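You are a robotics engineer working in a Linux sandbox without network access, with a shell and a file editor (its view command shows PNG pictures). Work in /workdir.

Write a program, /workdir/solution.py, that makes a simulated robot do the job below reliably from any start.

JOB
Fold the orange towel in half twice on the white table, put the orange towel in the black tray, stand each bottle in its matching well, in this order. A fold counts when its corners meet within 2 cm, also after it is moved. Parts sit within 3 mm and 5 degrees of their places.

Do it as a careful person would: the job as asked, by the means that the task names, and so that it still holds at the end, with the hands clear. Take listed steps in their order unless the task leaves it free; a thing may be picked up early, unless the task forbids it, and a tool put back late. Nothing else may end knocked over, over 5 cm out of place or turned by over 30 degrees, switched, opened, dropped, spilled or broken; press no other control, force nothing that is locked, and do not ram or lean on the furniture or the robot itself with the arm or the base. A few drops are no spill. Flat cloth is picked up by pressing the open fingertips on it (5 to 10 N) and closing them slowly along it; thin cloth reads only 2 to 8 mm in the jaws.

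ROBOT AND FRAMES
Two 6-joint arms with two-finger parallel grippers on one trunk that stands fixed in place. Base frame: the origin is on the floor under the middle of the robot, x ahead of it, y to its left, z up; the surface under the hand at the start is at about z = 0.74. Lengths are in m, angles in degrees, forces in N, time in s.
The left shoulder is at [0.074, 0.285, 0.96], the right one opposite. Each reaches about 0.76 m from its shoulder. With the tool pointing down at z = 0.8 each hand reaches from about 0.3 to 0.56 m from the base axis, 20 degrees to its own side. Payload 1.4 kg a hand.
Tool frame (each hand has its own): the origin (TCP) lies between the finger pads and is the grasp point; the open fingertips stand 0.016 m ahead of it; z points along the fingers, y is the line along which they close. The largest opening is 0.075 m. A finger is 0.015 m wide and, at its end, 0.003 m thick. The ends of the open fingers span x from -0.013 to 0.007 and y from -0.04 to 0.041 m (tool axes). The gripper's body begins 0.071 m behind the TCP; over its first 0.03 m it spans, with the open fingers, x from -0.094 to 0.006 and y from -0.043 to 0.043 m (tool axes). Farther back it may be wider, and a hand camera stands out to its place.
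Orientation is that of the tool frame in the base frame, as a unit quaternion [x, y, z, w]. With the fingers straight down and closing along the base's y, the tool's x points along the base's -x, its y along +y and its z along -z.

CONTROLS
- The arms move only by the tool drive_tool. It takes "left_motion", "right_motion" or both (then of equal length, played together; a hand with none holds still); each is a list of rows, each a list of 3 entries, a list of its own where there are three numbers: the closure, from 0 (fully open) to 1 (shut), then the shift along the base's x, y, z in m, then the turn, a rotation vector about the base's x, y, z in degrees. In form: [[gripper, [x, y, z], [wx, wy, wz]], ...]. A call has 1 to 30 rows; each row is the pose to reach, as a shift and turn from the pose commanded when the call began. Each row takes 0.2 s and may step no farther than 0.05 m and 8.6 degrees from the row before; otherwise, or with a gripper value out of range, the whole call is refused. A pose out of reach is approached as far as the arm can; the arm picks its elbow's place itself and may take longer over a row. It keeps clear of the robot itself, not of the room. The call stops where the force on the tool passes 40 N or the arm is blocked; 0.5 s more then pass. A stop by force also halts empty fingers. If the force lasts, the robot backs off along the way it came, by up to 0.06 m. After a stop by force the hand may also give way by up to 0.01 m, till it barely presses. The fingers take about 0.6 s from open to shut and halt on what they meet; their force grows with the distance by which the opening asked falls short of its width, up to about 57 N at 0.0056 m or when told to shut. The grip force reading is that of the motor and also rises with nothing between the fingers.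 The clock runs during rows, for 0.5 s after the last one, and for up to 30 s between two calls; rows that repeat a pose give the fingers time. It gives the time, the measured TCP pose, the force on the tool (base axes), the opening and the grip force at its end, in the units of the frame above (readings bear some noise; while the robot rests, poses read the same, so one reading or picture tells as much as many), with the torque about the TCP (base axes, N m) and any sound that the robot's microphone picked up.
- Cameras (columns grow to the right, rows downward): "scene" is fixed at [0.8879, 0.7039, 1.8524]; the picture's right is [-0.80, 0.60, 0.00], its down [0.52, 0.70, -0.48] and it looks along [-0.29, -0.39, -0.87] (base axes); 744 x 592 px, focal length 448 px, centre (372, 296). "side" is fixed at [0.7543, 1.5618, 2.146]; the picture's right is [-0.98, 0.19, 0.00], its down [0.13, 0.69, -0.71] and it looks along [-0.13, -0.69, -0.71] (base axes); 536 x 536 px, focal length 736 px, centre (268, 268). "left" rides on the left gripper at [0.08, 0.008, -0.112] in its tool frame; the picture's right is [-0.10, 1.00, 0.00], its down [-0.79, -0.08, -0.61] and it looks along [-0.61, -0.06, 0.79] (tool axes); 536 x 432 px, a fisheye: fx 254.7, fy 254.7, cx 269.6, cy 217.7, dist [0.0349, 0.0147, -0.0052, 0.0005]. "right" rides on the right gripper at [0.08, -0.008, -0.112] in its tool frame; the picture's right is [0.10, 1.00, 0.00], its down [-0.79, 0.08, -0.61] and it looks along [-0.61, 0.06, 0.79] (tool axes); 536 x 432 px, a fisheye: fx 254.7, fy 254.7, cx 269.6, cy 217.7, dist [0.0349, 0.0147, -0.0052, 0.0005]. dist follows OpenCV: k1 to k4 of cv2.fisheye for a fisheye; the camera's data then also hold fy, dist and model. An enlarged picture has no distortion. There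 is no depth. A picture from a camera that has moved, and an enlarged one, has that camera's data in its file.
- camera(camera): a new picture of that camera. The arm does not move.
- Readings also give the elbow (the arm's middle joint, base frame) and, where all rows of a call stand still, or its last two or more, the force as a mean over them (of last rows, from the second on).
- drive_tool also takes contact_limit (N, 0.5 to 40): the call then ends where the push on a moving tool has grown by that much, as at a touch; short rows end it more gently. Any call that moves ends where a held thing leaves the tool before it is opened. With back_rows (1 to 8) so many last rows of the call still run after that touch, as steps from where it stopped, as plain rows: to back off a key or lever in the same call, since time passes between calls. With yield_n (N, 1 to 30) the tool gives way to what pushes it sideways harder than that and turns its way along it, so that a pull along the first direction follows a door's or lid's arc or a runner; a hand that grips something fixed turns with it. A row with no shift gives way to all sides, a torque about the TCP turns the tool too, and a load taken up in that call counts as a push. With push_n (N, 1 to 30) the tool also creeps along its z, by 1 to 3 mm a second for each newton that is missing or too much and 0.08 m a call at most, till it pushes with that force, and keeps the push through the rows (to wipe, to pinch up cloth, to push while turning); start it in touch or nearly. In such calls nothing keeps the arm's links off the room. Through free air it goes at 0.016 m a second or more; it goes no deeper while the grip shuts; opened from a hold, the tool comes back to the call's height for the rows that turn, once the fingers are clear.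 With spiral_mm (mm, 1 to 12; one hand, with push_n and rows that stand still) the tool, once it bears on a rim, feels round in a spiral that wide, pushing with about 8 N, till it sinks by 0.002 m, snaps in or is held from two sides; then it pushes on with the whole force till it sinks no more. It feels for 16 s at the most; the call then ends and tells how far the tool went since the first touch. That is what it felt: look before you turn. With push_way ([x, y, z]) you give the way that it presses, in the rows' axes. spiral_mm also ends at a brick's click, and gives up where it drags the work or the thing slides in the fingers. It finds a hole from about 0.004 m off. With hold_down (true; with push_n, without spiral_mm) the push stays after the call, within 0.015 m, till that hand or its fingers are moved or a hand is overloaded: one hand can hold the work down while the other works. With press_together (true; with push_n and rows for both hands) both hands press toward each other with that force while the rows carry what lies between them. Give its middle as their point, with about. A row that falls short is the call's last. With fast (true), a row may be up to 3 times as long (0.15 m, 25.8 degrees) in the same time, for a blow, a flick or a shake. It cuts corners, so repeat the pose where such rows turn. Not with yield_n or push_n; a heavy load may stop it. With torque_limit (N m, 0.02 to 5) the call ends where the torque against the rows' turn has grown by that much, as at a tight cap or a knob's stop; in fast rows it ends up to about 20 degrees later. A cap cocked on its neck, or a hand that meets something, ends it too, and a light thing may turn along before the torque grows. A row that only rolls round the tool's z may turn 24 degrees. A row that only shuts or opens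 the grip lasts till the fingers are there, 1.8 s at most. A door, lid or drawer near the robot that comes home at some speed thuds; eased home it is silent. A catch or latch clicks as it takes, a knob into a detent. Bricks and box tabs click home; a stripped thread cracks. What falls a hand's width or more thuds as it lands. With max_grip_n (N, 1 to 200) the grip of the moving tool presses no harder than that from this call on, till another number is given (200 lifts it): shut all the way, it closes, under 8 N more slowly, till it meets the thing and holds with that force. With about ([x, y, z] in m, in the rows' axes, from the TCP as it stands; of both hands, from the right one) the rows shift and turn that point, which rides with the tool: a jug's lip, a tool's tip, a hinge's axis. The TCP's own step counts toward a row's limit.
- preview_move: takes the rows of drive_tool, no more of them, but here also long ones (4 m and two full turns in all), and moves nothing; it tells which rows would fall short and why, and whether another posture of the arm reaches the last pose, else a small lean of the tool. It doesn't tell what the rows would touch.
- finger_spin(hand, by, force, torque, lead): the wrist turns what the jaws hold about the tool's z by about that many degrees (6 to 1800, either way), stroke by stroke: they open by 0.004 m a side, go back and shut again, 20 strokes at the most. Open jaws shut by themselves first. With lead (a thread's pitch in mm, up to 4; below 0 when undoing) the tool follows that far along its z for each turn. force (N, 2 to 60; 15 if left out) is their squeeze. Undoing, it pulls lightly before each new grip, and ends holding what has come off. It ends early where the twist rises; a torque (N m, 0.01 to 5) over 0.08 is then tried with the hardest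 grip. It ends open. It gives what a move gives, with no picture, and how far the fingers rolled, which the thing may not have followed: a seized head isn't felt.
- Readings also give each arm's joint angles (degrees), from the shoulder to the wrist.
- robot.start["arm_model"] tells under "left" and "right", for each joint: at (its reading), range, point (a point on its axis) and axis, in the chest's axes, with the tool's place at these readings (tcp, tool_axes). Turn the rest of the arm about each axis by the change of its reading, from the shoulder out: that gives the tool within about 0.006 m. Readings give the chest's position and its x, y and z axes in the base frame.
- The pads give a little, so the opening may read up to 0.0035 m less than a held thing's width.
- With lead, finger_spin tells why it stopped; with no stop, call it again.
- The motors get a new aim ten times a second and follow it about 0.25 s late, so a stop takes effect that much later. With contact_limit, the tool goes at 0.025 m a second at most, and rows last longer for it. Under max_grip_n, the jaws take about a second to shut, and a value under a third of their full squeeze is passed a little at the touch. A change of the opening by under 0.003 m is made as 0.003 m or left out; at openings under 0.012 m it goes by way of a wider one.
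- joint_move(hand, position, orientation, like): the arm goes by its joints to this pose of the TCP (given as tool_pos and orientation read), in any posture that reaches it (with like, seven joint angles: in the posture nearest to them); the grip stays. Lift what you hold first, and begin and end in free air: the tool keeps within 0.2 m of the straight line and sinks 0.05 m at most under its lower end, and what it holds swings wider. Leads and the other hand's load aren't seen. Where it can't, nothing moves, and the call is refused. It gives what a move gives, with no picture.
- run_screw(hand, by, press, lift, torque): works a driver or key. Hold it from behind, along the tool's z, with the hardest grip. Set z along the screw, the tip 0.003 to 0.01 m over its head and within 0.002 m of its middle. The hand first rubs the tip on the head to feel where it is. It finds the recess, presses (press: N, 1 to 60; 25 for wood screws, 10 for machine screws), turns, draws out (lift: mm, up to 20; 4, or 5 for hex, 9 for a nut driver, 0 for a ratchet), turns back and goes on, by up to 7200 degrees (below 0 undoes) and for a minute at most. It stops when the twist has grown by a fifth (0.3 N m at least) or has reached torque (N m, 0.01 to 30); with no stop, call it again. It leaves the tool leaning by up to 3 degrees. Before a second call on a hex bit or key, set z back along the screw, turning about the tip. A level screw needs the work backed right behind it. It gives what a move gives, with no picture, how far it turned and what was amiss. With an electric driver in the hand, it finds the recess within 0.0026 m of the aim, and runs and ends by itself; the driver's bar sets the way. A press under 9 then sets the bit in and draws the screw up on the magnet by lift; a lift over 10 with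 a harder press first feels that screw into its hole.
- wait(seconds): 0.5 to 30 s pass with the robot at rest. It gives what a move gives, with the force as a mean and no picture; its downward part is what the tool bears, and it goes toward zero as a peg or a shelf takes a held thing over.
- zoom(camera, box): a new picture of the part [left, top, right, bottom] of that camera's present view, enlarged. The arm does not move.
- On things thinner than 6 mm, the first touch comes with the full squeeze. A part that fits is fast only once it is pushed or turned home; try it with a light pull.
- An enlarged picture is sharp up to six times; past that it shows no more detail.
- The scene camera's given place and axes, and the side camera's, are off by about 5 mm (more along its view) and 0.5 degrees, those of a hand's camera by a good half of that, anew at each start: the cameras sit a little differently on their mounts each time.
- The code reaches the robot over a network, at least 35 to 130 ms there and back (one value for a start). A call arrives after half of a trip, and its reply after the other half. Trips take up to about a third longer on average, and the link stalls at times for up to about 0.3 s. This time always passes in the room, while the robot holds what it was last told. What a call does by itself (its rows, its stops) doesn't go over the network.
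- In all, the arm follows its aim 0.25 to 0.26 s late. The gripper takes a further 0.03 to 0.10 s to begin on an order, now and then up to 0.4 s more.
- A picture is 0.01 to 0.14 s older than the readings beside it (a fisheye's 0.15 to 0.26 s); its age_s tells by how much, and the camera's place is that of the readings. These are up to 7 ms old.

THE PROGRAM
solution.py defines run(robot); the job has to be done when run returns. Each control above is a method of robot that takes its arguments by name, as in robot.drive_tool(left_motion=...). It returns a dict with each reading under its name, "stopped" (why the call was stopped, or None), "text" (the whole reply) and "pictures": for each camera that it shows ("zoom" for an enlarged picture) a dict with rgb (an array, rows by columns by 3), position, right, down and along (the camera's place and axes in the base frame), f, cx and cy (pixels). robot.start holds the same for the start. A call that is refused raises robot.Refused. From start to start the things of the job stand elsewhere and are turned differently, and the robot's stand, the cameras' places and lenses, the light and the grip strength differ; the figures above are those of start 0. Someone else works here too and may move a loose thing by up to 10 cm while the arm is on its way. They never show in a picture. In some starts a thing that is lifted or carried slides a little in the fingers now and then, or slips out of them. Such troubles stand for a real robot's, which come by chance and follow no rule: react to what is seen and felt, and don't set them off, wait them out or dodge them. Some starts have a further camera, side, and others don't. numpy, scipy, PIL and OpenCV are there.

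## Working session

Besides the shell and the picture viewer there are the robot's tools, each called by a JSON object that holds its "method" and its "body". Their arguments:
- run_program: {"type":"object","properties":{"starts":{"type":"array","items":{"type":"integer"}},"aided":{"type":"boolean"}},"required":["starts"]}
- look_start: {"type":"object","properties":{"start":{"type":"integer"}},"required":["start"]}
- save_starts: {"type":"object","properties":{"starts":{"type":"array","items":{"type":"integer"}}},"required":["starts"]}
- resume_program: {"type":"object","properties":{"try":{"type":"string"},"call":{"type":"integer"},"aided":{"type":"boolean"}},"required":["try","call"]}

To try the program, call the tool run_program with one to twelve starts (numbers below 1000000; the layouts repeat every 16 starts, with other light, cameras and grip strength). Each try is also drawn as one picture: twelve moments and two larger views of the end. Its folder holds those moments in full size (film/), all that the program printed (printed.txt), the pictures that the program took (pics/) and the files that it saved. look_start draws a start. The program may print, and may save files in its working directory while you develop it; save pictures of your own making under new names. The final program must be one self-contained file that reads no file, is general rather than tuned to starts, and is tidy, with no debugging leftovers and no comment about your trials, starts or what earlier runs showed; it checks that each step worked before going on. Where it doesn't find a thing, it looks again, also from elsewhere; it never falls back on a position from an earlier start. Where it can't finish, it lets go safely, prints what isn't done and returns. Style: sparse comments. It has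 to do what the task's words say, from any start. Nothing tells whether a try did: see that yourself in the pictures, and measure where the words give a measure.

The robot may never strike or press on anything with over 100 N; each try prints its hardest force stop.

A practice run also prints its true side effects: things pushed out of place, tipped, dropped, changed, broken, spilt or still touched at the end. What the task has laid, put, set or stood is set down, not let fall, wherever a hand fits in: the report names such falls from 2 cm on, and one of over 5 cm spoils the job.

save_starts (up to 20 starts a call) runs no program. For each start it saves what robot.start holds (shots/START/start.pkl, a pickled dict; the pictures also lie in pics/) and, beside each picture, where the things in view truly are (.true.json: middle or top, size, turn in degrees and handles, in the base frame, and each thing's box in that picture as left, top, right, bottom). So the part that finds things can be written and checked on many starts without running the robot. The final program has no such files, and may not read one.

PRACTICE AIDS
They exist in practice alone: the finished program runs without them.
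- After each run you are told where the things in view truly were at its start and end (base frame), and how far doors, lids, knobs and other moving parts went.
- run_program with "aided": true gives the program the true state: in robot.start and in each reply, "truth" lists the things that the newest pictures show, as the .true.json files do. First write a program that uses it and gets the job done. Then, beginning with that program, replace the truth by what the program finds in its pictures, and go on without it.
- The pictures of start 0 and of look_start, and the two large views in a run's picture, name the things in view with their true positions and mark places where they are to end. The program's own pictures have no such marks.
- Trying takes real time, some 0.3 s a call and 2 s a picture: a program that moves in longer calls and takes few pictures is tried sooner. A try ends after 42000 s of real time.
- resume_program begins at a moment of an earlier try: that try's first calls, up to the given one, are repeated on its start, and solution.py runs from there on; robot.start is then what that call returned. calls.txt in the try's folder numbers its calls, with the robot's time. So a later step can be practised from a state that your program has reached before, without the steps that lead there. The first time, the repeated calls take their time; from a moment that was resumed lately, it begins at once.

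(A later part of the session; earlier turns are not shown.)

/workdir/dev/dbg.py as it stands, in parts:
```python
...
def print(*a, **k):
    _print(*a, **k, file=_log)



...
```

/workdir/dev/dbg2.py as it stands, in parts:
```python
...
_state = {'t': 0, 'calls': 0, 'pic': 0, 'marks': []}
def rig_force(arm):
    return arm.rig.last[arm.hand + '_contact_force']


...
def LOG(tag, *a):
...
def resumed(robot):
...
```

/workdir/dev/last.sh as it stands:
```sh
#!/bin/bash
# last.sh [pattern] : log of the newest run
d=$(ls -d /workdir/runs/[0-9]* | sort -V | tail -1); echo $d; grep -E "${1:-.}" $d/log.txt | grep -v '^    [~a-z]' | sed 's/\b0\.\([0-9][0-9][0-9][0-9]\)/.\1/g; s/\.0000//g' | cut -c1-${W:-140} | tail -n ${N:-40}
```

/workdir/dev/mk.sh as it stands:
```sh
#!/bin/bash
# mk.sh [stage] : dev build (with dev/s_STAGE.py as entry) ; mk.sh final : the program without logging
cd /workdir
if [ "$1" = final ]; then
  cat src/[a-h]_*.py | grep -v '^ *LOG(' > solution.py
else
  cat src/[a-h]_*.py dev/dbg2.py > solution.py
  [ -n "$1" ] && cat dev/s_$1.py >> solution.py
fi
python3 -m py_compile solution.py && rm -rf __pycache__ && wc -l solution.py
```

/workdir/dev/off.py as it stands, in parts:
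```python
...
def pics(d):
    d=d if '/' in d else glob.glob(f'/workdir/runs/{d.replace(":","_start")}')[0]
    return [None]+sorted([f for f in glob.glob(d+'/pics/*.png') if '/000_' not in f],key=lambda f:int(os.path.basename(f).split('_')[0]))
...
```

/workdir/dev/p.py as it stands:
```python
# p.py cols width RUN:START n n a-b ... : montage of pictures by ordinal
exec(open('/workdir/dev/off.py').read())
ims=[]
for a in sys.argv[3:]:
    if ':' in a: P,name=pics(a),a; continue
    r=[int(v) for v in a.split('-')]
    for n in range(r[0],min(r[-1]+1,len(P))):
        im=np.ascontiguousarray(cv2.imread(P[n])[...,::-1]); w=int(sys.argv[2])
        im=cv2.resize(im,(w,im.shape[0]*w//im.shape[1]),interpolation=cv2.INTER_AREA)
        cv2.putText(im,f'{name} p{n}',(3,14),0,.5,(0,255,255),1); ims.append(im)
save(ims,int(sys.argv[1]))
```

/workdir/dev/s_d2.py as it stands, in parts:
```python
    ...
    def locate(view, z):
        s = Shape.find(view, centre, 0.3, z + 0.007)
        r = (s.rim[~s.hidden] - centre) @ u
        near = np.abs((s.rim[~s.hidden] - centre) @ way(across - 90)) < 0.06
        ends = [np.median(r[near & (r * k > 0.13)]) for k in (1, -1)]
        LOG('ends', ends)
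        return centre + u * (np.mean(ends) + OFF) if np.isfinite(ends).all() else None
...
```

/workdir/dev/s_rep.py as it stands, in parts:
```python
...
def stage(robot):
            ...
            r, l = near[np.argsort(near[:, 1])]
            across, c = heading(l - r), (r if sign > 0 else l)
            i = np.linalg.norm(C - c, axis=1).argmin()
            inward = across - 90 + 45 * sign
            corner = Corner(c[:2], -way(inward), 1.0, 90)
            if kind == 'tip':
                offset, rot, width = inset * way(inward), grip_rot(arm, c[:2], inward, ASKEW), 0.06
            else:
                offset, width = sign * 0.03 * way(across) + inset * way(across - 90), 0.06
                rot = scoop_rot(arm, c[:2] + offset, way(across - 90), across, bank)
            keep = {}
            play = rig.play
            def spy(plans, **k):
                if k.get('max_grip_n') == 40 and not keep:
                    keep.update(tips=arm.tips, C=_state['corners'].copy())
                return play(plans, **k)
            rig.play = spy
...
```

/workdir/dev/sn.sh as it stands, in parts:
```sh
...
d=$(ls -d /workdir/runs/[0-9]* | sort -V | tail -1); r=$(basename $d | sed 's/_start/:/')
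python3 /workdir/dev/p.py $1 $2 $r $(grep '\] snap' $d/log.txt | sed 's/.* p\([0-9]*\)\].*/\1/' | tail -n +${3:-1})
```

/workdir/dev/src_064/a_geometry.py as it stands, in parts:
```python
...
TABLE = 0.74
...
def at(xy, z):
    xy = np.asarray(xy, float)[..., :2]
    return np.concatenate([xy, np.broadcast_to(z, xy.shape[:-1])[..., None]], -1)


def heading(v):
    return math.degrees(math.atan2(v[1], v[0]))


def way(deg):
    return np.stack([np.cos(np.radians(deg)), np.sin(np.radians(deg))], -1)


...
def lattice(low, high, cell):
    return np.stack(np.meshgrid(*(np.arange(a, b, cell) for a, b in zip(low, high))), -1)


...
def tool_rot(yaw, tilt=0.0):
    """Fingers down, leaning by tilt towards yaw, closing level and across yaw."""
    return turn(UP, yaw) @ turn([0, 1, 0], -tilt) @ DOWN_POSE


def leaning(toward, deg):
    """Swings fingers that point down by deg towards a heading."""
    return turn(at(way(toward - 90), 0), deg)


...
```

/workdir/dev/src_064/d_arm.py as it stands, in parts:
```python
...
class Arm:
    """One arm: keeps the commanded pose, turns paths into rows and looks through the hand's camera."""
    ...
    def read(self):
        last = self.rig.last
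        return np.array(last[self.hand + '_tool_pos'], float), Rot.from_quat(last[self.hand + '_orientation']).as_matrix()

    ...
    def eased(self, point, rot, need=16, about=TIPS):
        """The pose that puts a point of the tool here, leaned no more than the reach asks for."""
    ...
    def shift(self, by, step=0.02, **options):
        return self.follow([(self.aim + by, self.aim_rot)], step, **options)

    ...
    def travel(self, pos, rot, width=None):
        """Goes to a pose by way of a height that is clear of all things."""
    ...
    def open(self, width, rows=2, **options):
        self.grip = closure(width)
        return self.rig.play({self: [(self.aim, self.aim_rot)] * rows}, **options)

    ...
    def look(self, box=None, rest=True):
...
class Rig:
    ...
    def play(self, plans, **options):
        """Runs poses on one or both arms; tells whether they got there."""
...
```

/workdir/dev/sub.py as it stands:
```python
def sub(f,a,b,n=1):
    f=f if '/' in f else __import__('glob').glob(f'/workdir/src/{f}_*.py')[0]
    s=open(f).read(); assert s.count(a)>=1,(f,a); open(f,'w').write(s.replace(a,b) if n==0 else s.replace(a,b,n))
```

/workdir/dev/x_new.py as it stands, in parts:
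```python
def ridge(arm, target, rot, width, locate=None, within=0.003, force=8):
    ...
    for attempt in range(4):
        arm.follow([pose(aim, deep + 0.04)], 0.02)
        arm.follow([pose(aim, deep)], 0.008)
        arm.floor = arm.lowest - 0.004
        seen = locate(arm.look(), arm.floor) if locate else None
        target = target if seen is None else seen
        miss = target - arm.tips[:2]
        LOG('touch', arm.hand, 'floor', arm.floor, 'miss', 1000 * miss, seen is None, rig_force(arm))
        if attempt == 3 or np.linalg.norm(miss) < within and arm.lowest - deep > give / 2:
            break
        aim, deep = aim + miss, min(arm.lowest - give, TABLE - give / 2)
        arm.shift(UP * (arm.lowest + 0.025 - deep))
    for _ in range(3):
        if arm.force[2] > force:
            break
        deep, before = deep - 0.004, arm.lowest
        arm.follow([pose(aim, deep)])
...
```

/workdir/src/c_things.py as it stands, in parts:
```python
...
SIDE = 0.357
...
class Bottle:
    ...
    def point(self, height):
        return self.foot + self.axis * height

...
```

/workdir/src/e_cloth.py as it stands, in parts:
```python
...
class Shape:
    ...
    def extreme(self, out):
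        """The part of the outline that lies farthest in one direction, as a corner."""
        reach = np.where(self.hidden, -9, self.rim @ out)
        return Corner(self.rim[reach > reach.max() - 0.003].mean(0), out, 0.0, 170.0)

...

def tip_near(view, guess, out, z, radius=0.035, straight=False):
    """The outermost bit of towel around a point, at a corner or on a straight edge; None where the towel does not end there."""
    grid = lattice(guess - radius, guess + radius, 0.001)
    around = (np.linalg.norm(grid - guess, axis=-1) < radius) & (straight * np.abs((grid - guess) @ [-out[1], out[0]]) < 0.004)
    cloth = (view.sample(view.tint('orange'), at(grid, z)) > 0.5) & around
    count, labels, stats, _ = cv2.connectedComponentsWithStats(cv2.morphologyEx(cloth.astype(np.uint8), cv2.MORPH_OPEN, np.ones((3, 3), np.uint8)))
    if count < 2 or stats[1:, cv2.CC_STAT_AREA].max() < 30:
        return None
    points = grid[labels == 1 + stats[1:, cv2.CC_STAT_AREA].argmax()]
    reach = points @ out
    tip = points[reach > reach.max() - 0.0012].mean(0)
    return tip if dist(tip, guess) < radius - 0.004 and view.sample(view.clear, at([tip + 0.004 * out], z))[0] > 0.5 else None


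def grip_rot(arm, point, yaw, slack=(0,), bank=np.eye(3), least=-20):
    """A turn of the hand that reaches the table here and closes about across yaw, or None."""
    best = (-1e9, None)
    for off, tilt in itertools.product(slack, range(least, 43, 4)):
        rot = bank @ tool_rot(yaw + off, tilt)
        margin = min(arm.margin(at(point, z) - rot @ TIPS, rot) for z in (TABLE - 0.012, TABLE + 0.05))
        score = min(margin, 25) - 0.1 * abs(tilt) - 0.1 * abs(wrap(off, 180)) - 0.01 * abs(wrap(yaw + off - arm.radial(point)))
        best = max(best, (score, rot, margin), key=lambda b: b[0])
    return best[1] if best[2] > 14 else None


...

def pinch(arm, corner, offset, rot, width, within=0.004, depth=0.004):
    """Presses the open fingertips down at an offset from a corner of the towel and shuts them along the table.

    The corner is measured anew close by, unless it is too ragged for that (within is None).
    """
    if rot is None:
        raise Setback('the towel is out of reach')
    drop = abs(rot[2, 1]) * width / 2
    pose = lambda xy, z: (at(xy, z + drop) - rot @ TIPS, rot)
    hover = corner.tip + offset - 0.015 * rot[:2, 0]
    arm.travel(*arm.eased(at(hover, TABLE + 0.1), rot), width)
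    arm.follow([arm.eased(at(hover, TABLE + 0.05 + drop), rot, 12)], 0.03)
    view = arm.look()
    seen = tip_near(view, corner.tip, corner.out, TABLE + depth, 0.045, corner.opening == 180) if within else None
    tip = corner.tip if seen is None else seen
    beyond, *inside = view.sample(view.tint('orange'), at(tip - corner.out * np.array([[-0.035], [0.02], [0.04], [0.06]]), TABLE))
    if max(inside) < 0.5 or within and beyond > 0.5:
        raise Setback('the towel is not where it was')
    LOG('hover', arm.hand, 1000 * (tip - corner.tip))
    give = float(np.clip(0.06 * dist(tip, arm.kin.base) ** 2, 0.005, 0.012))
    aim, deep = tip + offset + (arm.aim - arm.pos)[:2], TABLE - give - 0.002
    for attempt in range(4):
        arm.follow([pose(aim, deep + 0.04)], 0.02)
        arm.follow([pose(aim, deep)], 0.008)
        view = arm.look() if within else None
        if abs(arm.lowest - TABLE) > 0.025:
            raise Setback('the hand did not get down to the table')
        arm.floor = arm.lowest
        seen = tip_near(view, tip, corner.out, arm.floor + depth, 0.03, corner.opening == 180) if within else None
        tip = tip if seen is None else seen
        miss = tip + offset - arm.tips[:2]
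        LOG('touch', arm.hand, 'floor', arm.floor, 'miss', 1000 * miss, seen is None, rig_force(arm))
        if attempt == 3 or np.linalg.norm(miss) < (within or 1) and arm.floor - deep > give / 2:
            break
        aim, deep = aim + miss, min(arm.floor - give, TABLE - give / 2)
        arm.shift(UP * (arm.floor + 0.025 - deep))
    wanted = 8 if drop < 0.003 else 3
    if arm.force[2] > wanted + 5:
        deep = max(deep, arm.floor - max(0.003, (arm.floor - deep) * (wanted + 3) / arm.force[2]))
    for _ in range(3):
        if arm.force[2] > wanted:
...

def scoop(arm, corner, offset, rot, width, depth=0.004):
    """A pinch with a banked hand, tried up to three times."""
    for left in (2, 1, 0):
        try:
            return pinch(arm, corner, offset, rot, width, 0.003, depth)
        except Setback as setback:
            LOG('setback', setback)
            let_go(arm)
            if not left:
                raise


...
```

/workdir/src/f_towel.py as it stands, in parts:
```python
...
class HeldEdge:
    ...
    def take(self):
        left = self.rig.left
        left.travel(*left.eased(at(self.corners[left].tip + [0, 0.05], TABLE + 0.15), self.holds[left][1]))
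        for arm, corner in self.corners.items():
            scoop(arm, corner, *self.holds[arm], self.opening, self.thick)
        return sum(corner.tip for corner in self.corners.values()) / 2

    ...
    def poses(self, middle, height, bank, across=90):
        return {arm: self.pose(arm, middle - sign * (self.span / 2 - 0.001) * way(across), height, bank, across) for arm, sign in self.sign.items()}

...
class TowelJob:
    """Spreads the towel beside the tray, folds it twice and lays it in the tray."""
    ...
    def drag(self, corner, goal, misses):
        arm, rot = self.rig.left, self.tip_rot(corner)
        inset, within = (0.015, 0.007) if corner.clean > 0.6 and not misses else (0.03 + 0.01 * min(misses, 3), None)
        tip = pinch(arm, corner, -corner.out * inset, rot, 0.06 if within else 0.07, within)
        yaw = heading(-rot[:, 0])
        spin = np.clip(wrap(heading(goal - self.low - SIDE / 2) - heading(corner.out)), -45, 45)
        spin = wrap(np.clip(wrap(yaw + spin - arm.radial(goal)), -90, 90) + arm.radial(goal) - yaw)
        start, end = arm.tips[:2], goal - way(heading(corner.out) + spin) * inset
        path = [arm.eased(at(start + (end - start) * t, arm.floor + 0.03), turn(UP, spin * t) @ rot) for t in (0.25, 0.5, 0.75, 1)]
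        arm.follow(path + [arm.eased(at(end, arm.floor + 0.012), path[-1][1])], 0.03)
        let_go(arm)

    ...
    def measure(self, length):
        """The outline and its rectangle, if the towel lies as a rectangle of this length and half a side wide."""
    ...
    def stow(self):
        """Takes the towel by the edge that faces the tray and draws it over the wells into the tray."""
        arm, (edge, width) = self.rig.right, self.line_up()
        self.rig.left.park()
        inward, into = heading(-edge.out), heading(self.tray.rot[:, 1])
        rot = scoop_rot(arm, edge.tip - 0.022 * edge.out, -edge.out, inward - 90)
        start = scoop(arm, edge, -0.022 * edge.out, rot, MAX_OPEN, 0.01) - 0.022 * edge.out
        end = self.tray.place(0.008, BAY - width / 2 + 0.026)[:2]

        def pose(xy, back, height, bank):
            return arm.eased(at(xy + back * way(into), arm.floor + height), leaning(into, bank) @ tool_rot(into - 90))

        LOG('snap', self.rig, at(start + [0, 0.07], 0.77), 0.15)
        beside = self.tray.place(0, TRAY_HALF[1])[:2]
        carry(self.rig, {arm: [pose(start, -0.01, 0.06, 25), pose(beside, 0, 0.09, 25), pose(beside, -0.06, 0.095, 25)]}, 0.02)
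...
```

View /tmp/m.png

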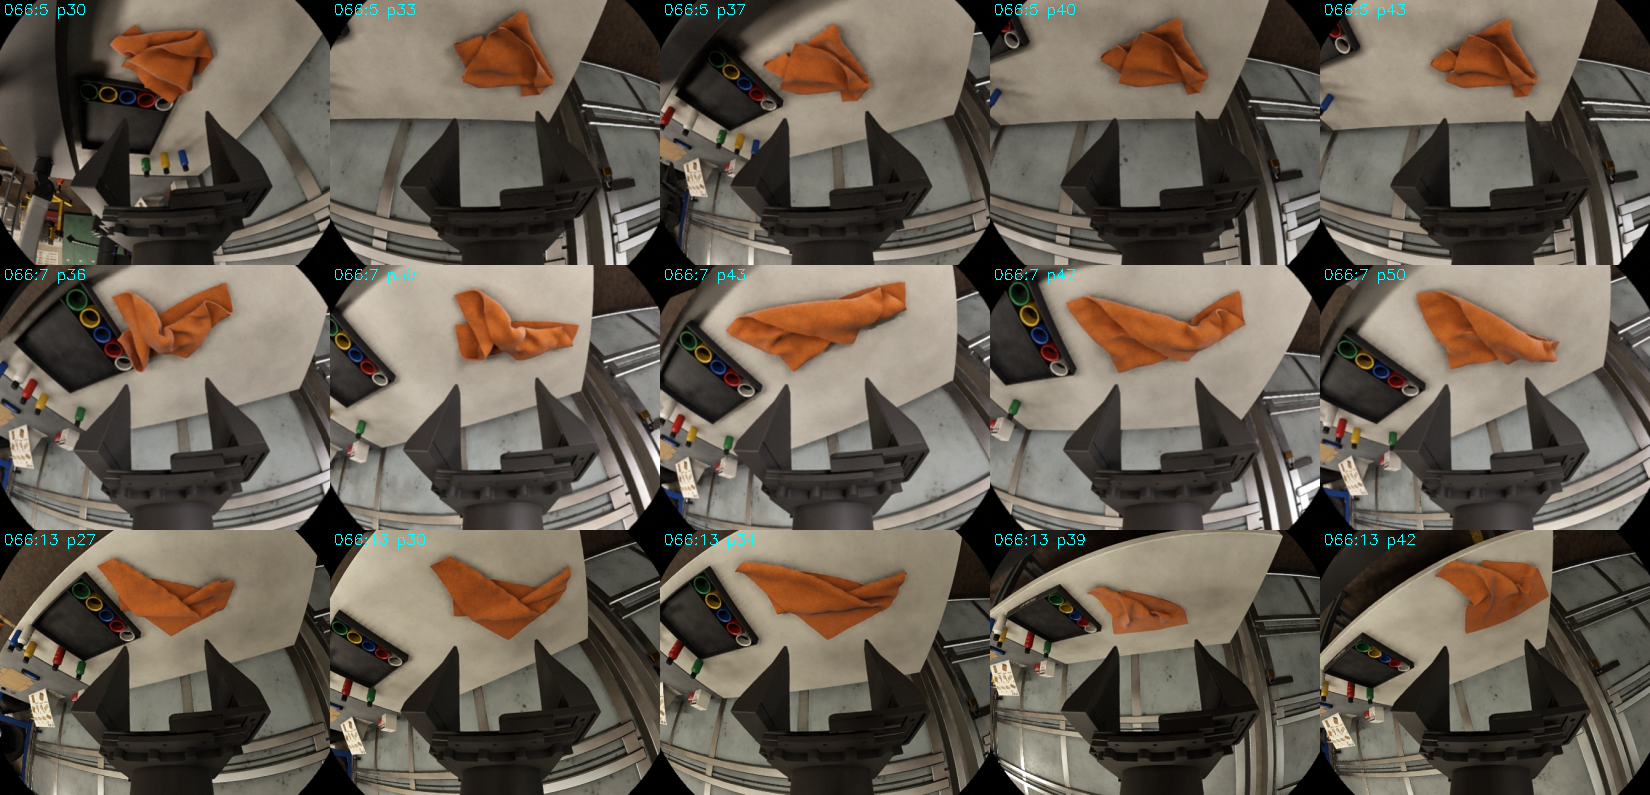

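```bash
cd /workdir && f(){ sed 's/\b0\.\([0-9][0-9][0-9][0-9]\)/.\1/g; s/\.0000//g' | cut -c1-170; }; for s in 4 13 8; do echo == $s; grep -E 'press|call' runs/066_start$s/log.txt | sed -n '/press/,$p' | head -5 | f; done; for s in 0 3; do echo == $s; sed -n '/stage take2/,/strip did not/p' runs/066_start$s/log.txt | sed '/strip did not/q' | grep -E 'shut|held|lower|edge|snap|call|setb' | f; done; python3 dev/p.py 4 400 066:0 54-57 066:3 55-58
```

```text
== 4
[254 p53] press [0.1 0.4 4. ] (3.7000 -.8000 2.9000)
[265 p56] press [-1.9  2.   4.1] (-11 2.6000 4.6000)
[275 p59] call left astray [ -6.6   3.8 105.4] 13.7000 left hand out of reach, approached as far as the arm can: row 25 (row 25: joint 6 at its end (1 is at the shoulder)
[276 p59] call left astray [ -6.9   5.3 164.1] 13.6000 left hand out of reach, approached as far as the arm can: row 2 (row 2: joint 6 at its end (1 is at the shoulder); 
[276 p59] press [ -6.8   5.2 158.2] (2.9000 -1.2000 1)
== 13
[289 p60] press [ 0.7 -0.4  8.4] (-1.3000 -.1000 5.9000)
[299 p63] call left astray [ -4.8   2.3 104.1] 10.9000 left hand out of reach, approached as far as the arm can: row 25 (row 25: joint 6 at its end (1 is at the shoulder)
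[300 p63] call left astray [ -3.2   4.1 164.9] 10.6000 left hand out of reach, approached as far as the arm can: row 2 (row 2: joint 6 at its end (1 is at the shoulder); 
[300 p63] press [ -3.1   4.  158.9] (-.3000 -.1000 -1.7000)
[301 p63] call left astray [ -0.9  62.4 142.5] 26.3000 left hand out of reach, approached as far as the arm can: row 2 (row 2: joint 6 at its end (1 is at the shoulder); 
== 8
[260 p58] press [-0.   0.2  5.8] (-2.5000 -1 7.1000)
[271 p61] press [ 1.7 -1.4  5.9] (-1.2000 .5000 5.2000)
[282 p64] press [ 0.8 -0.3  6. ] (.1000 -.5000 5.2000)
[293 p67] press [ 2.5 -1.   6.1] (1.7000 .6000 4)
[311 p70] call left astray [ -5.7 -11.9  50.3] 9.2000 left hand out of reach, approached as far as the arm can: row 13 (row 13: joint 6 at its end (1 is at the shoulder);
== 0
[177 p43] call left astray [-2.  -3.  49.7] 9.6000 left hand out of reach, approached as far as the arm can: row 11 (row 11: joint 6 at its end (1 is at the shoulder); sh
[191 p46] shut right [ 9.7 12.1  8.8] (-.7000 -.4000 4.8000)
[192 p46] held right .0037
[211 p50] call left  [-4.1 -1.2  5. ] 2 stopped in row 10 (left hand): the force on the tool passed its limit at 40 N (the readings are from after the stop); the commande
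[211 p50] shut left [-6.7  0.   1.5] (-.5000 .4000 -.1000)
[212 p50] held left 
[212 p50] setback the fingers did not catch the towel
[221 p51] call left  [ 1.8  0.2 12.9] .7000 stopped in row 5 (left hand): the force on the tool passed its limit at 40 N (the readings are from after the stop); the comma
[234 p54] shut left [ 2.1 -2.5  2.2] (-2.2000 1.2000 6)
[235 p54] held left .0037
[238 p55] snap (203 201 905) (39 8 81) (360 255 744) (13 1 5)
[240 p56] snap (252 176 771) (31 35 103) (360 255 744) (13 1 5)
[242 p57] lower right [0.41   .0602] (([.4577 .0997] .4856))
[242 p57] setback the strip did not lie straight
== 3
[224 p51] shut right [ 6.3 12.   7.8] (-2 .1000 4)
[225 p51] held right .0039
[226 p51] call left astray [-6.8 84.2 81.8] 26.5000 left hand out of reach, approached as far as the arm can: row 2 (row 2: joint 6 at its end (1 is at the shoulder); sho
[239 p54] shut left [ 3.9 -4.   3.3] (-1.1000 .6000 5.3000)
[240 p54] held left .0036
[243 p55] snap (201 48 858) (63 179 121) (396 253 743) (17 -4 6)
[245 p56] snap (249 34 749) (54 189 118) (396 253 743) (17 -4 6)
[247 p57] lower right [.4136 0.076 ] (([.4373 .0949] .6090))
[249 p58] lower left [.4136 0.244 ] (([0.395  .2603] .1370) ([0.37   .2667] ))
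[249 p58] setback the strip did not lie straight
```

View /tmp/m.png

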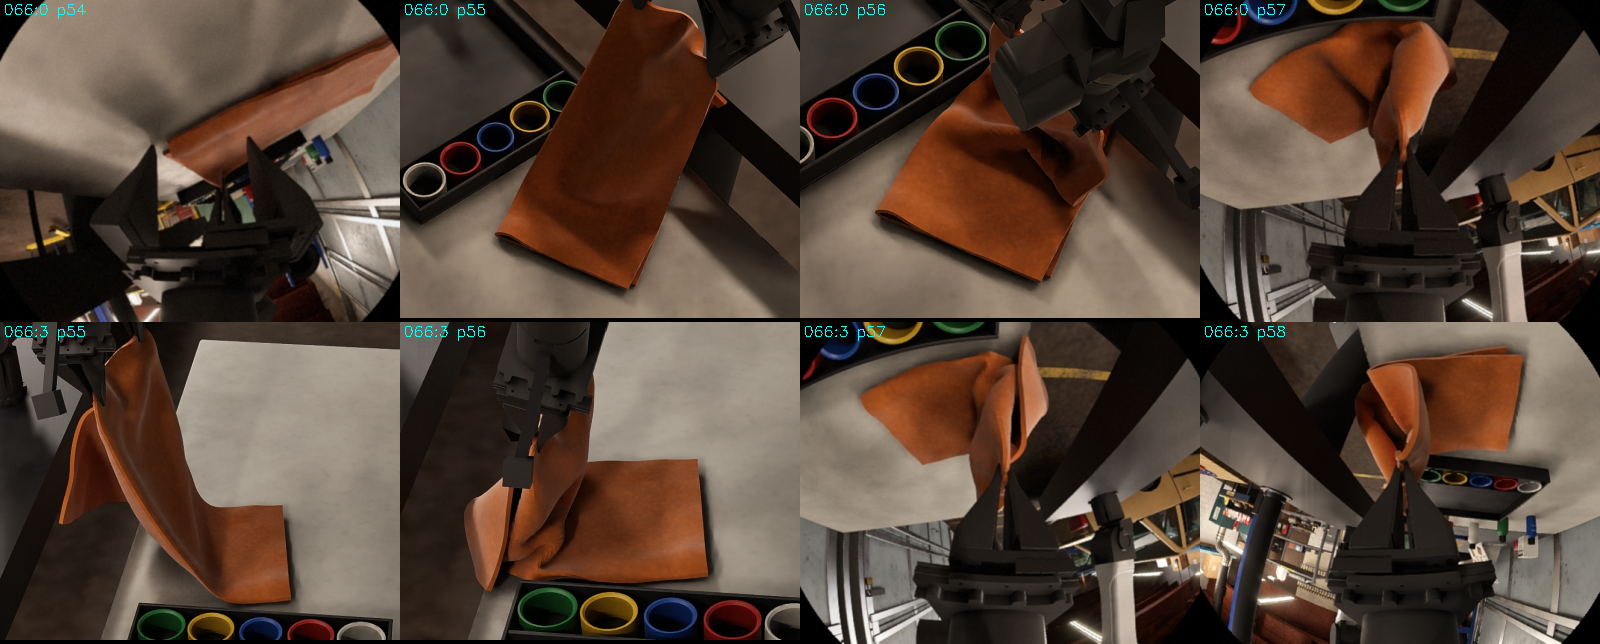

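```bash
cd /workdir && cat dev/s_bite.py; grep -l '\] bite' runs/*/log.txt | while read f; do echo $f; grep -E '\] (bite|held|snap)' $f | sed 's/\b0\.\([0-9][0-9][0-9][0-9]\)/.\1/g; s/\.0000//g' | cut -c1-130 | head -24; done; grep -n 'take2' runs/066_start{0,3}/log.txt runs/064_start11/log.txt
```

```text
def stage(robot):
    rig, tray = resumed(robot)
    job, arm = TowelJob(rig, tray), rig.left
    job.middle = job.low + [0.11, 0.18]
    right, left, across, inward = job.measure(SIDE, 0.16)
    yaw = heading(inward)
    for bank, bite, width in ((25, 0.018, 0.07), (15, 0.018, 0.07), (35, 0.024, 0.075), (18, 0.026, 0.075), (10, 0.02, 0.07)):
        offset = 0.016 * inward - bite * across
        rot = scoop_rot(arm, left.tip + offset, -across, yaw, bank)
        tip = pinch(arm, left, offset, rot, width, 0.003, 0.007)
        left = left._replace(tip=tip)
        p = arm.tips
        out = []
        for path in ([(0.02, 0.06)], [(0.1, 0.13), (0.16, 0.14)]):
            arm.follow([(at(p[:2] - d * across, arm.floor + h) - rot @ TIPS, rot) for d, h in path], 0.02)
            arm.look([190, 150, 350, 280])
            C = _state['corners']
            C = C[np.argsort(-C[:, 1])[:2]]
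            out += [round(arm.width, 4), (1000 * (C - arm.tips) @ arm.rot).round().tolist()]
        LOG('bite', bank, bite, *out)
        arm.follow([(at(p[:2] - d * across, arm.floor + h) - rot @ TIPS, rot) for d, h in ((0.08, 0.1), (0.01, 0.04), (-0.005, 0.016))], 0.02)
        arm.open(0.025, max_grip_n=200)
        arm.shift(at(0.025 * across, 0.02)); arm.shift(UP * 0.06)
        LOG('snap', rig, at(p, 0.76), 0.1)
runs/060_start11/log.txt
[7 p3] snap (357 140 743) (3 -9 12) (388 495 745) (-3 -10 4)
[22 p6] held left .0029
[28 p8] bite 25 .0180 .0029 ((21 -3 -7) (17 -2 -7)) .0029 ((23 -3 -10) (19 -2 -8))
[33 p9] snap (354 142 743) (5 -9 11) (388 493 745) (-10 -7 4)
[58 p14] held left .0060
[64 p16] bite 15 .0180 .0060 ((10 -1 -5) (27 -12 -23)) .0060 ((12 -1 -5) (29 -11 -23))
[69 p17] snap (350 155 743) (5 -9 11) (388 501 744) (-22 -4 6)
[84 p20] held left .0027
[90 p22] bite 35 .0240 .0027 ((3 69 26) (18 -2 -4)) .0027 ((65 126 67) (20 -1 -6))
[95 p23] snap (350 155 743) (5 -9 11) (366 484 743) (-32 -105 1)
[110 p26] held left .0043
[116 p28] bite 18 .0260 .0043 ((23 -1 3) (50 -44 70)) .0043 ((52 115 104) (25 -1 2))
[121 p29] snap (350 155 743) (5 -9 11) (334 389 743) (38 88 0)
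[136 p32] held left .0052
[142 p34] bite 10 .0200 .0052 ((20 -1 1) (44 -35 65)) .0052 ((41 115 122) (22 -1 1))
[147 p35] snap (347 163 743) (3 -3 11) (334 400 743) (33 93 0)
runs/066_start0/log.txt:64:[176 p43] stage take2
runs/066_start0/log.txt:274:[776 p155] stage take2
runs/066_start3/log.txt:78:[209 p48] stage take2
runs/066_start3/log.txt:368:[1025 p189] stage take2
runs/064_start11/log.txt:31:[68 p19] stage take2
```

```bash
cd /workdir && cat > dev/s_b2.py <<'E'

exec(open('/workdir/dev/var.py').read())
BOX = [185, 150, 355, 285]


def staged(arm, poses, lead, **options):
    grips = np.minimum(np.linspace(arm.grip, 1 + (1 - arm.grip) * lead / (len(poses) - lead), len(poses) + 1)[1:], 1)
    arm.look(BOX, False)
    for a, b in ((0, 4), (4, 6), (6, 8), (8, 13)):
        arm.grip = grips[a:b]
        arm.rig.play({arm: poses[a:b]}, **options)
        arm.look(BOX, False)
        LOG('stage', arm.width, 1000 * (arm.lowest - arm.floor), rig_force(arm))
    arm.grip = 1.0
    return True


def stage(robot):
    rig, tray = resumed(robot)
    job, arm = TowelJob(rig, tray), rig.left
    job.middle = job.low + [SIDE / 2, SIDE / 4]
    shape, box = job.measure(SIDE)
    across = heading(box[1] - box[0])
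    corner = shape.extreme(way(across + 45))
    Arm.shut_along = staged
    offset = BITE * way(across - 90) - 0.024 * way(across)
    rot = grip_rot(arm, corner.tip + offset, across - 180, (0, -10, 10), leaning(across - 90, BANK), 28)
    arm.travel(*arm.eased(at(corner.tip + offset, TABLE + 0.15), tool_rot(-60)))
    pinch(arm, corner, offset, rot, OPENING, 0.003, 0.009)
    arm.look(BOX)
    arm.shift(np.array([0.01, 0, 0.05]))
    arm.look(BOX)
    C = _state['corners']
    C = C[np.argsort(C[:, 0])[:2]]
    LOG('bite', arm.width, (1000 * (C - arm.tips) @ arm.rot).round().tolist())
E
echo "BANK, BITE, OPENING = 22, 0.018, 0.075" > dev/var.py; dev/mk.sh b2
```

```text
1899 solution.py
```

{"method": "resume_program", "body": {"try": "066_start3", "call": 208, "aided": true}}

```text
start 3: the program ran to its end; ended at 341 s after 37 calls; force stops 0; side effects: pk towel is still touched; picture: runs/067_start3/film.png
truly, at the start (base frame, m): orange towel middle [0.486, 0.254, 0.76], its own corners [[0.396, 0.308, 0.743], [0.38, 0.19, 0.743], [0.67, 0.215, 0.745], [0.472, 0.356, 0.745]], 33% lying open; white table top [0.6, 0.065, 0.74], turned -90.0 degrees; black tray top [0.42, -0.158, 0.744], turned -90.0 degrees; glaze bottle middle [0.506, -0.456, 0.795], turned -60.0 degrees; polish bottle middle [0.4, -0.483, 0.795], turned 138.0 degrees; sealant bottle middle [0.682, -0.286, 0.79], turned 160.0 degrees; compound bottle middle [0.368, -0.352, 0.79], turned 158.0 degrees; wax bottle middle [0.59, -0.333, 0.785], turned 37.0 degrees; black tray middle [0.42, -0.125, 0.755], turned -90.0 degrees; timing belt middle [0.48, -0.785, 0.751], turned 0.0 degrees; brown kit box lid flap middle [0.435, -0.891, 0.741], turned to 0.0 degrees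 (shut 90.0, open 0.0)
truly, at the end (base frame, m): orange towel middle [0.487, 0.18, 0.757], its own corners [[0.67, 0.251, 0.749], [0.35, 0.269, 0.832], [0.347, 0.243, 0.816], [0.66, 0.257, 0.745]], 48% lying open; white table top [0.6, 0.065, 0.74], turned -90.0 degrees; black tray top [0.42, -0.158, 0.744], turned -90.0 degrees; glaze bottle middle [0.506, -0.456, 0.795], turned -60.0 degrees; polish bottle middle [0.4, -0.483, 0.795], turned 138.0 degrees; sealant bottle middle [0.682, -0.286, 0.79], turned 160.0 degrees; compound bottle middle [0.368, -0.352, 0.79], turned 158.0 degrees; wax bottle middle [0.59, -0.333, 0.785], turned 37.0 degrees; black tray middle [0.42, -0.125, 0.755], turned -90.0 degrees
truly, parts that move: brown kit box lid flap turns from 90 (shut) to 0 (open) degrees: 0 at the start, 0 to 0 on the way, 0 at the end
```

```bash
cd /workdir; dev/last.sh 'hover|touch|stage|bite|held|call|crash|Err'; cat > dev/tail.sh <<'E'
#!/bin/bash
# tail.sh cols width n : the last n pictures of the newest run
d=$(ls -d /workdir/runs/[0-9]* | sort -V | tail -1); r=$(basename $d | sed 's/_start/:/')
n=$(python3 -c "exec(open('/workdir/dev/off.py').read()); print(len(pics('$r')))")
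python3 /workdir/dev/p.py $1 $2 $r $((n-$3))-$n
E
chmod +x dev/tail.sh; dev/tail.sh 4 380 7
```

```text
/workdir/runs/067_start3
[12 p4] hover left [-8.2  1. ]
[16 p5] touch left floor .7443 miss [ 2.6 13.4] False (-6.2000 3.8000 19.1000)
[21 p6] touch left floor .7449 miss [-.8752  .8644] False (-2.6000 1.9000 12.7000)
[24 p8] stage .0454 .2240 (-2.5000 2.3000 9.3000)
[26 p9] stage .0276 1.3316 ( 1 3.6000)
[28 p10] stage .0140 .1613 (-1.1000 -1.9000 3.1000)
[30 p11] stage .0044 4.6955 (-1.3000 .4000 5.4000)
[31 p11] held left .0044
[36 p13] bite .0044 ((-7 12 13) (7 16 -14))
```

View /tmp/m.png

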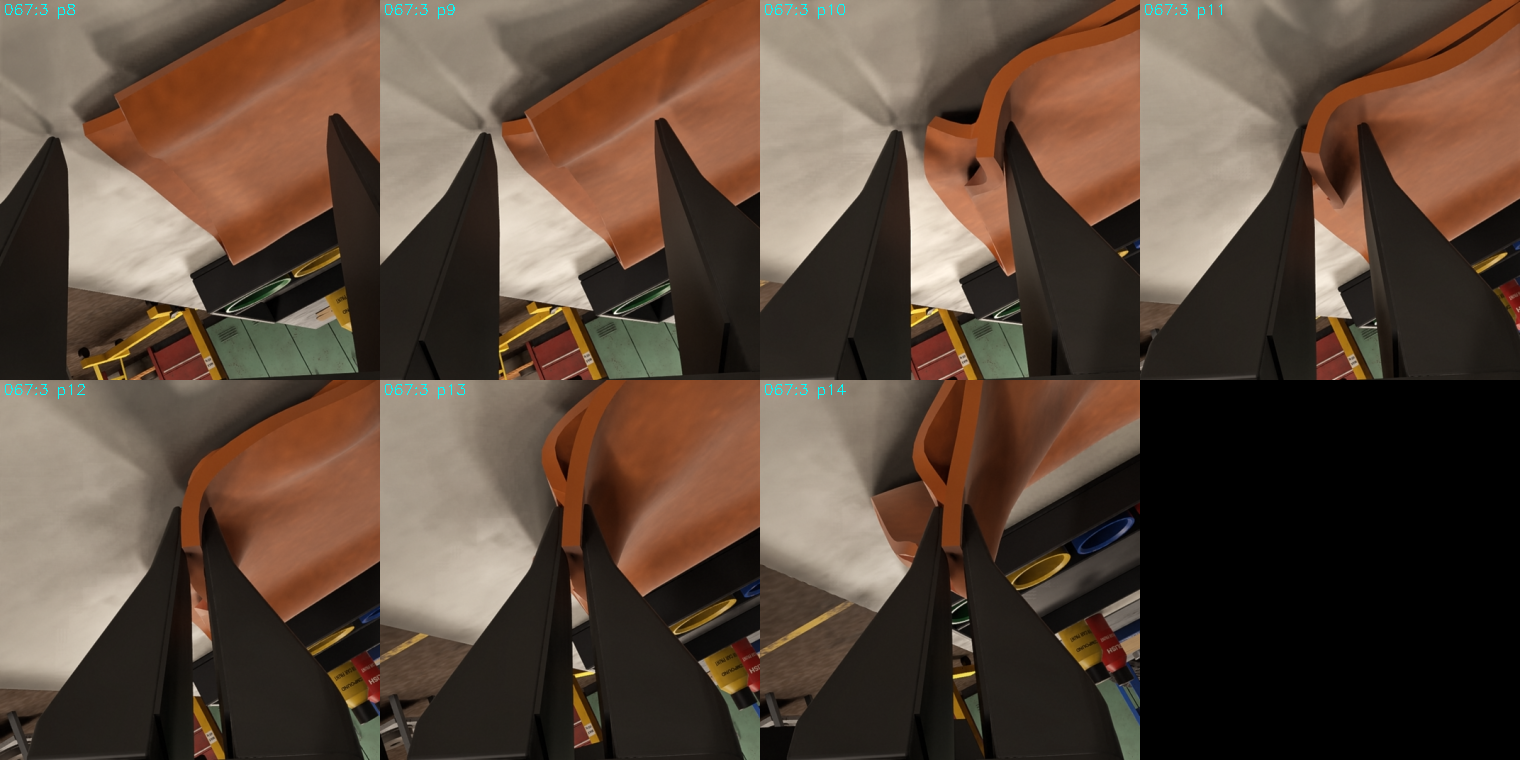

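```bash
cd /workdir && python3 - <<'E'
exec(open('dev/sub.py').read())
sub('e', '''def tip_near(view, guess, out, z, radius=0.035, straight=False):
    """The outermost bit of towel around a point, at a corner or on a straight edge; None where the towel does not end there."""
    grid = lattice(guess - radius, guess + radius, 0.001)
    around = (np.linalg.norm(grid - guess, axis=-1) < radius) & (straight * np.abs((grid - guess) @ [-out[1], out[0]]) < 0.004)
''', '''def tip_near(view, guess, out, z, radius, band=1.0):
    """The outermost bit of towel around a point, or None where the towel does not end there."""
    grid = lattice(guess - radius, guess + radius, 0.001)
    around = (np.linalg.norm(grid - guess, axis=-1) < radius) & (np.abs((grid - guess) @ [-out[1], out[0]]) < band)
''')
sub('e', '''def grip_rot(''', '''def edge_near(view, guess, out, z, radius):
    """Where the towel ends on the line through a point."""
    seen = tip_near(view, guess, out, z, radius, 0.004)
    return None if seen is None else guess + out * ((seen - guess) @ out)


def corner_near(view, guess, out, z, radius):
    """Where the outermost edges of a corner would meet, whichever layer they belong to."""
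    guess = tip_near(view, guess, out, z, radius)
    if guess is None:
        return None
    sides = way(heading(out) + np.array([45, -45]))
    edges = [edge_near(view, guess - 0.022 * other, side, z, 0.025) for side, other in (sides, sides[::-1])]
    return guess + sum(side * ((edge - guess) @ side) for side, edge in zip(sides, edges) if edge is not None)


def grip_rot(''')
sub('e', "def pinch(arm, corner, offset, rot, width, within=0.004, depth=0.004):", "def pinch(arm, corner, offset, rot, width, locate, within=0.003, depth=0.004):")
sub('e', "(within is None)", "(locate is None)")
sub('e', "tip_near(view, corner.tip, corner.out, TABLE + depth, 0.045, corner.opening == 180) if within else None", "locate and locate(view, corner.tip, corner.out, TABLE + depth, 0.045)")
sub('e', "or within and beyond > 0.5", "or locate and beyond > 0.5")
sub('e', "view = arm.look() if within else None", "view = locate and arm.look()")
sub('e', "tip_near(view, tip, corner.out, arm.floor + depth, 0.03, corner.opening == 180) if within else None", "locate and locate(view, tip, corner.out, arm.floor + depth, 0.03)")
sub('e', "< (within or 1) and", "< within and")
sub('e', "def scoop(arm, corner, offset, rot, width, depth=0.004):", "def scoop(arm, corner, offset, rot, width, locate, depth):")
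sub('e', "pinch(arm, corner, offset, rot, width, 0.003, depth)", "pinch(arm, corner, offset, rot, width, locate, depth=depth)")
sub('f', "self.opening, self.thick)", "self.opening, corner_near, self.thick)")
sub('f', "MAX_OPEN, 0.01) - 0.022", "MAX_OPEN, edge_near, 0.01) - 0.022")
sub('f', '''        inset, within = (0.015, 0.007) if corner.clean > 0.6 and not misses else (0.03 + 0.01 * min(misses, 3), None)
        tip = pinch(arm, corner, -corner.out * inset, rot, 0.06 if within else 0.07, within)
''', '''        inset, *how = (0.015, 0.06, tip_near, 0.007) if corner.clean > 0.6 and not misses else (0.03 + 0.01 * min(misses, 3), 0.07, None, 1)
        pinch(arm, corner, -corner.out * inset, rot, *how)
''')
s = open('dev/s_b2.py').read()
s = s.replace("OPENING, 0.003, 0.009)", "OPENING, corner_near, 0.003, 0.005)").replace("0.024 * way", "0.03 * way")
open('dev/s_b2.py', 'w').write(s)
E
echo "BANK, BITE, OPENING = 12, 0.027, 0.072" > dev/var.py; dev/mk.sh b2
```

```text
1915 solution.py
```

{"method": "resume_program", "body": {"try": "066_start3", "call": 208, "aided": true}}

```text
start 3: the program ran to its end; ended at 347 s after 37 calls; force stops 0; side effects: pk towel is still touched; picture: runs/068_start3/film.png
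truly, at the start (base frame, m): orange towel middle [0.486, 0.254, 0.76], its own corners [[0.396, 0.308, 0.743], [0.38, 0.19, 0.743], [0.67, 0.215, 0.745], [0.472, 0.356, 0.745]], 33% lying open; white table top [0.6, 0.065, 0.74], turned -90.0 degrees; black tray top [0.42, -0.158, 0.744], turned -90.0 degrees; glaze bottle middle [0.506, -0.456, 0.795], turned -60.0 degrees; polish bottle middle [0.4, -0.483, 0.795], turned 138.0 degrees; sealant bottle middle [0.682, -0.286, 0.79], turned 160.0 degrees; compound bottle middle [0.368, -0.352, 0.79], turned 158.0 degrees; wax bottle middle [0.59, -0.333, 0.785], turned 37.0 degrees; black tray middle [0.42, -0.125, 0.755], turned -90.0 degrees; timing belt middle [0.48, -0.785, 0.751], turned 0.0 degrees; brown kit box lid flap middle [0.435, -0.891, 0.741], turned to 0.0 degrees (shut 90.0, open 0.0)
truly, at the end (base frame, m): orange towel middle [0.49, 0.18, 0.758], its own corners [[0.671, 0.253, 0.749], [0.358, 0.247, 0.822], [0.36, 0.252, 0.815], [0.662, 0.259, 0.745]], 46% lying open; white table top [0.6, 0.065, 0.74], turned -90.0 degrees; black tray top [0.42, -0.158, 0.744], turned -90.0 degrees; glaze bottle middle [0.506, -0.456, 0.795], turned -60.0 degrees; polish bottle middle [0.4, -0.483, 0.795], turned 138.0 degrees; sealant bottle middle [0.682, -0.286, 0.79], turned 160.0 degrees; compound bottle middle [0.368, -0.352, 0.79], turned 158.0 degrees; wax bottle middle [0.59, -0.333, 0.785], turned 37.0 degrees; black tray middle [0.42, -0.125, 0.755], turned -90.0 degrees
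truly, parts that move: brown kit box lid flap turns from 90 (shut) to 0 (open) degrees: 0 at the start, 0 to 0 on the way, 0 at the end
```

```bash
cd /workdir && dev/last.sh 'hover|touch|stage|bite|held|call|crash|Err'; dev/tail.sh 4 340 7
```

```text
/workdir/runs/068_start3
[12 p4] hover left [-9.7  3.7]
[16 p5] touch left floor .7436 miss [1.3 4.5] False (-3.8000 2 16.9000)
[21 p6] touch left floor .7444 miss [-0.959   .5413] False (-1.6000 1.3000 9.6000)
[24 p8] stage .0411 .0129 (-3.7000 1.2000 8.4000)
[26 p9] stage .0272 .0699 (-1.2000 .7000 5.9000)
[27 p9] call left  [ 5.5 -0.2  6.1] 1.6000 stopped in row 2 (left hand): the held thing left the tool; the commanded pose is now the measure
[28 p10] stage .0156 1.5905 (2.5000  1.5000)
[30 p11] stage .0058 2.5744 (.1000 .4000 5.2000)
[31 p11] held left .0056
[36 p13] bite .0056 ((-3 13 -) (5 13 4))
```

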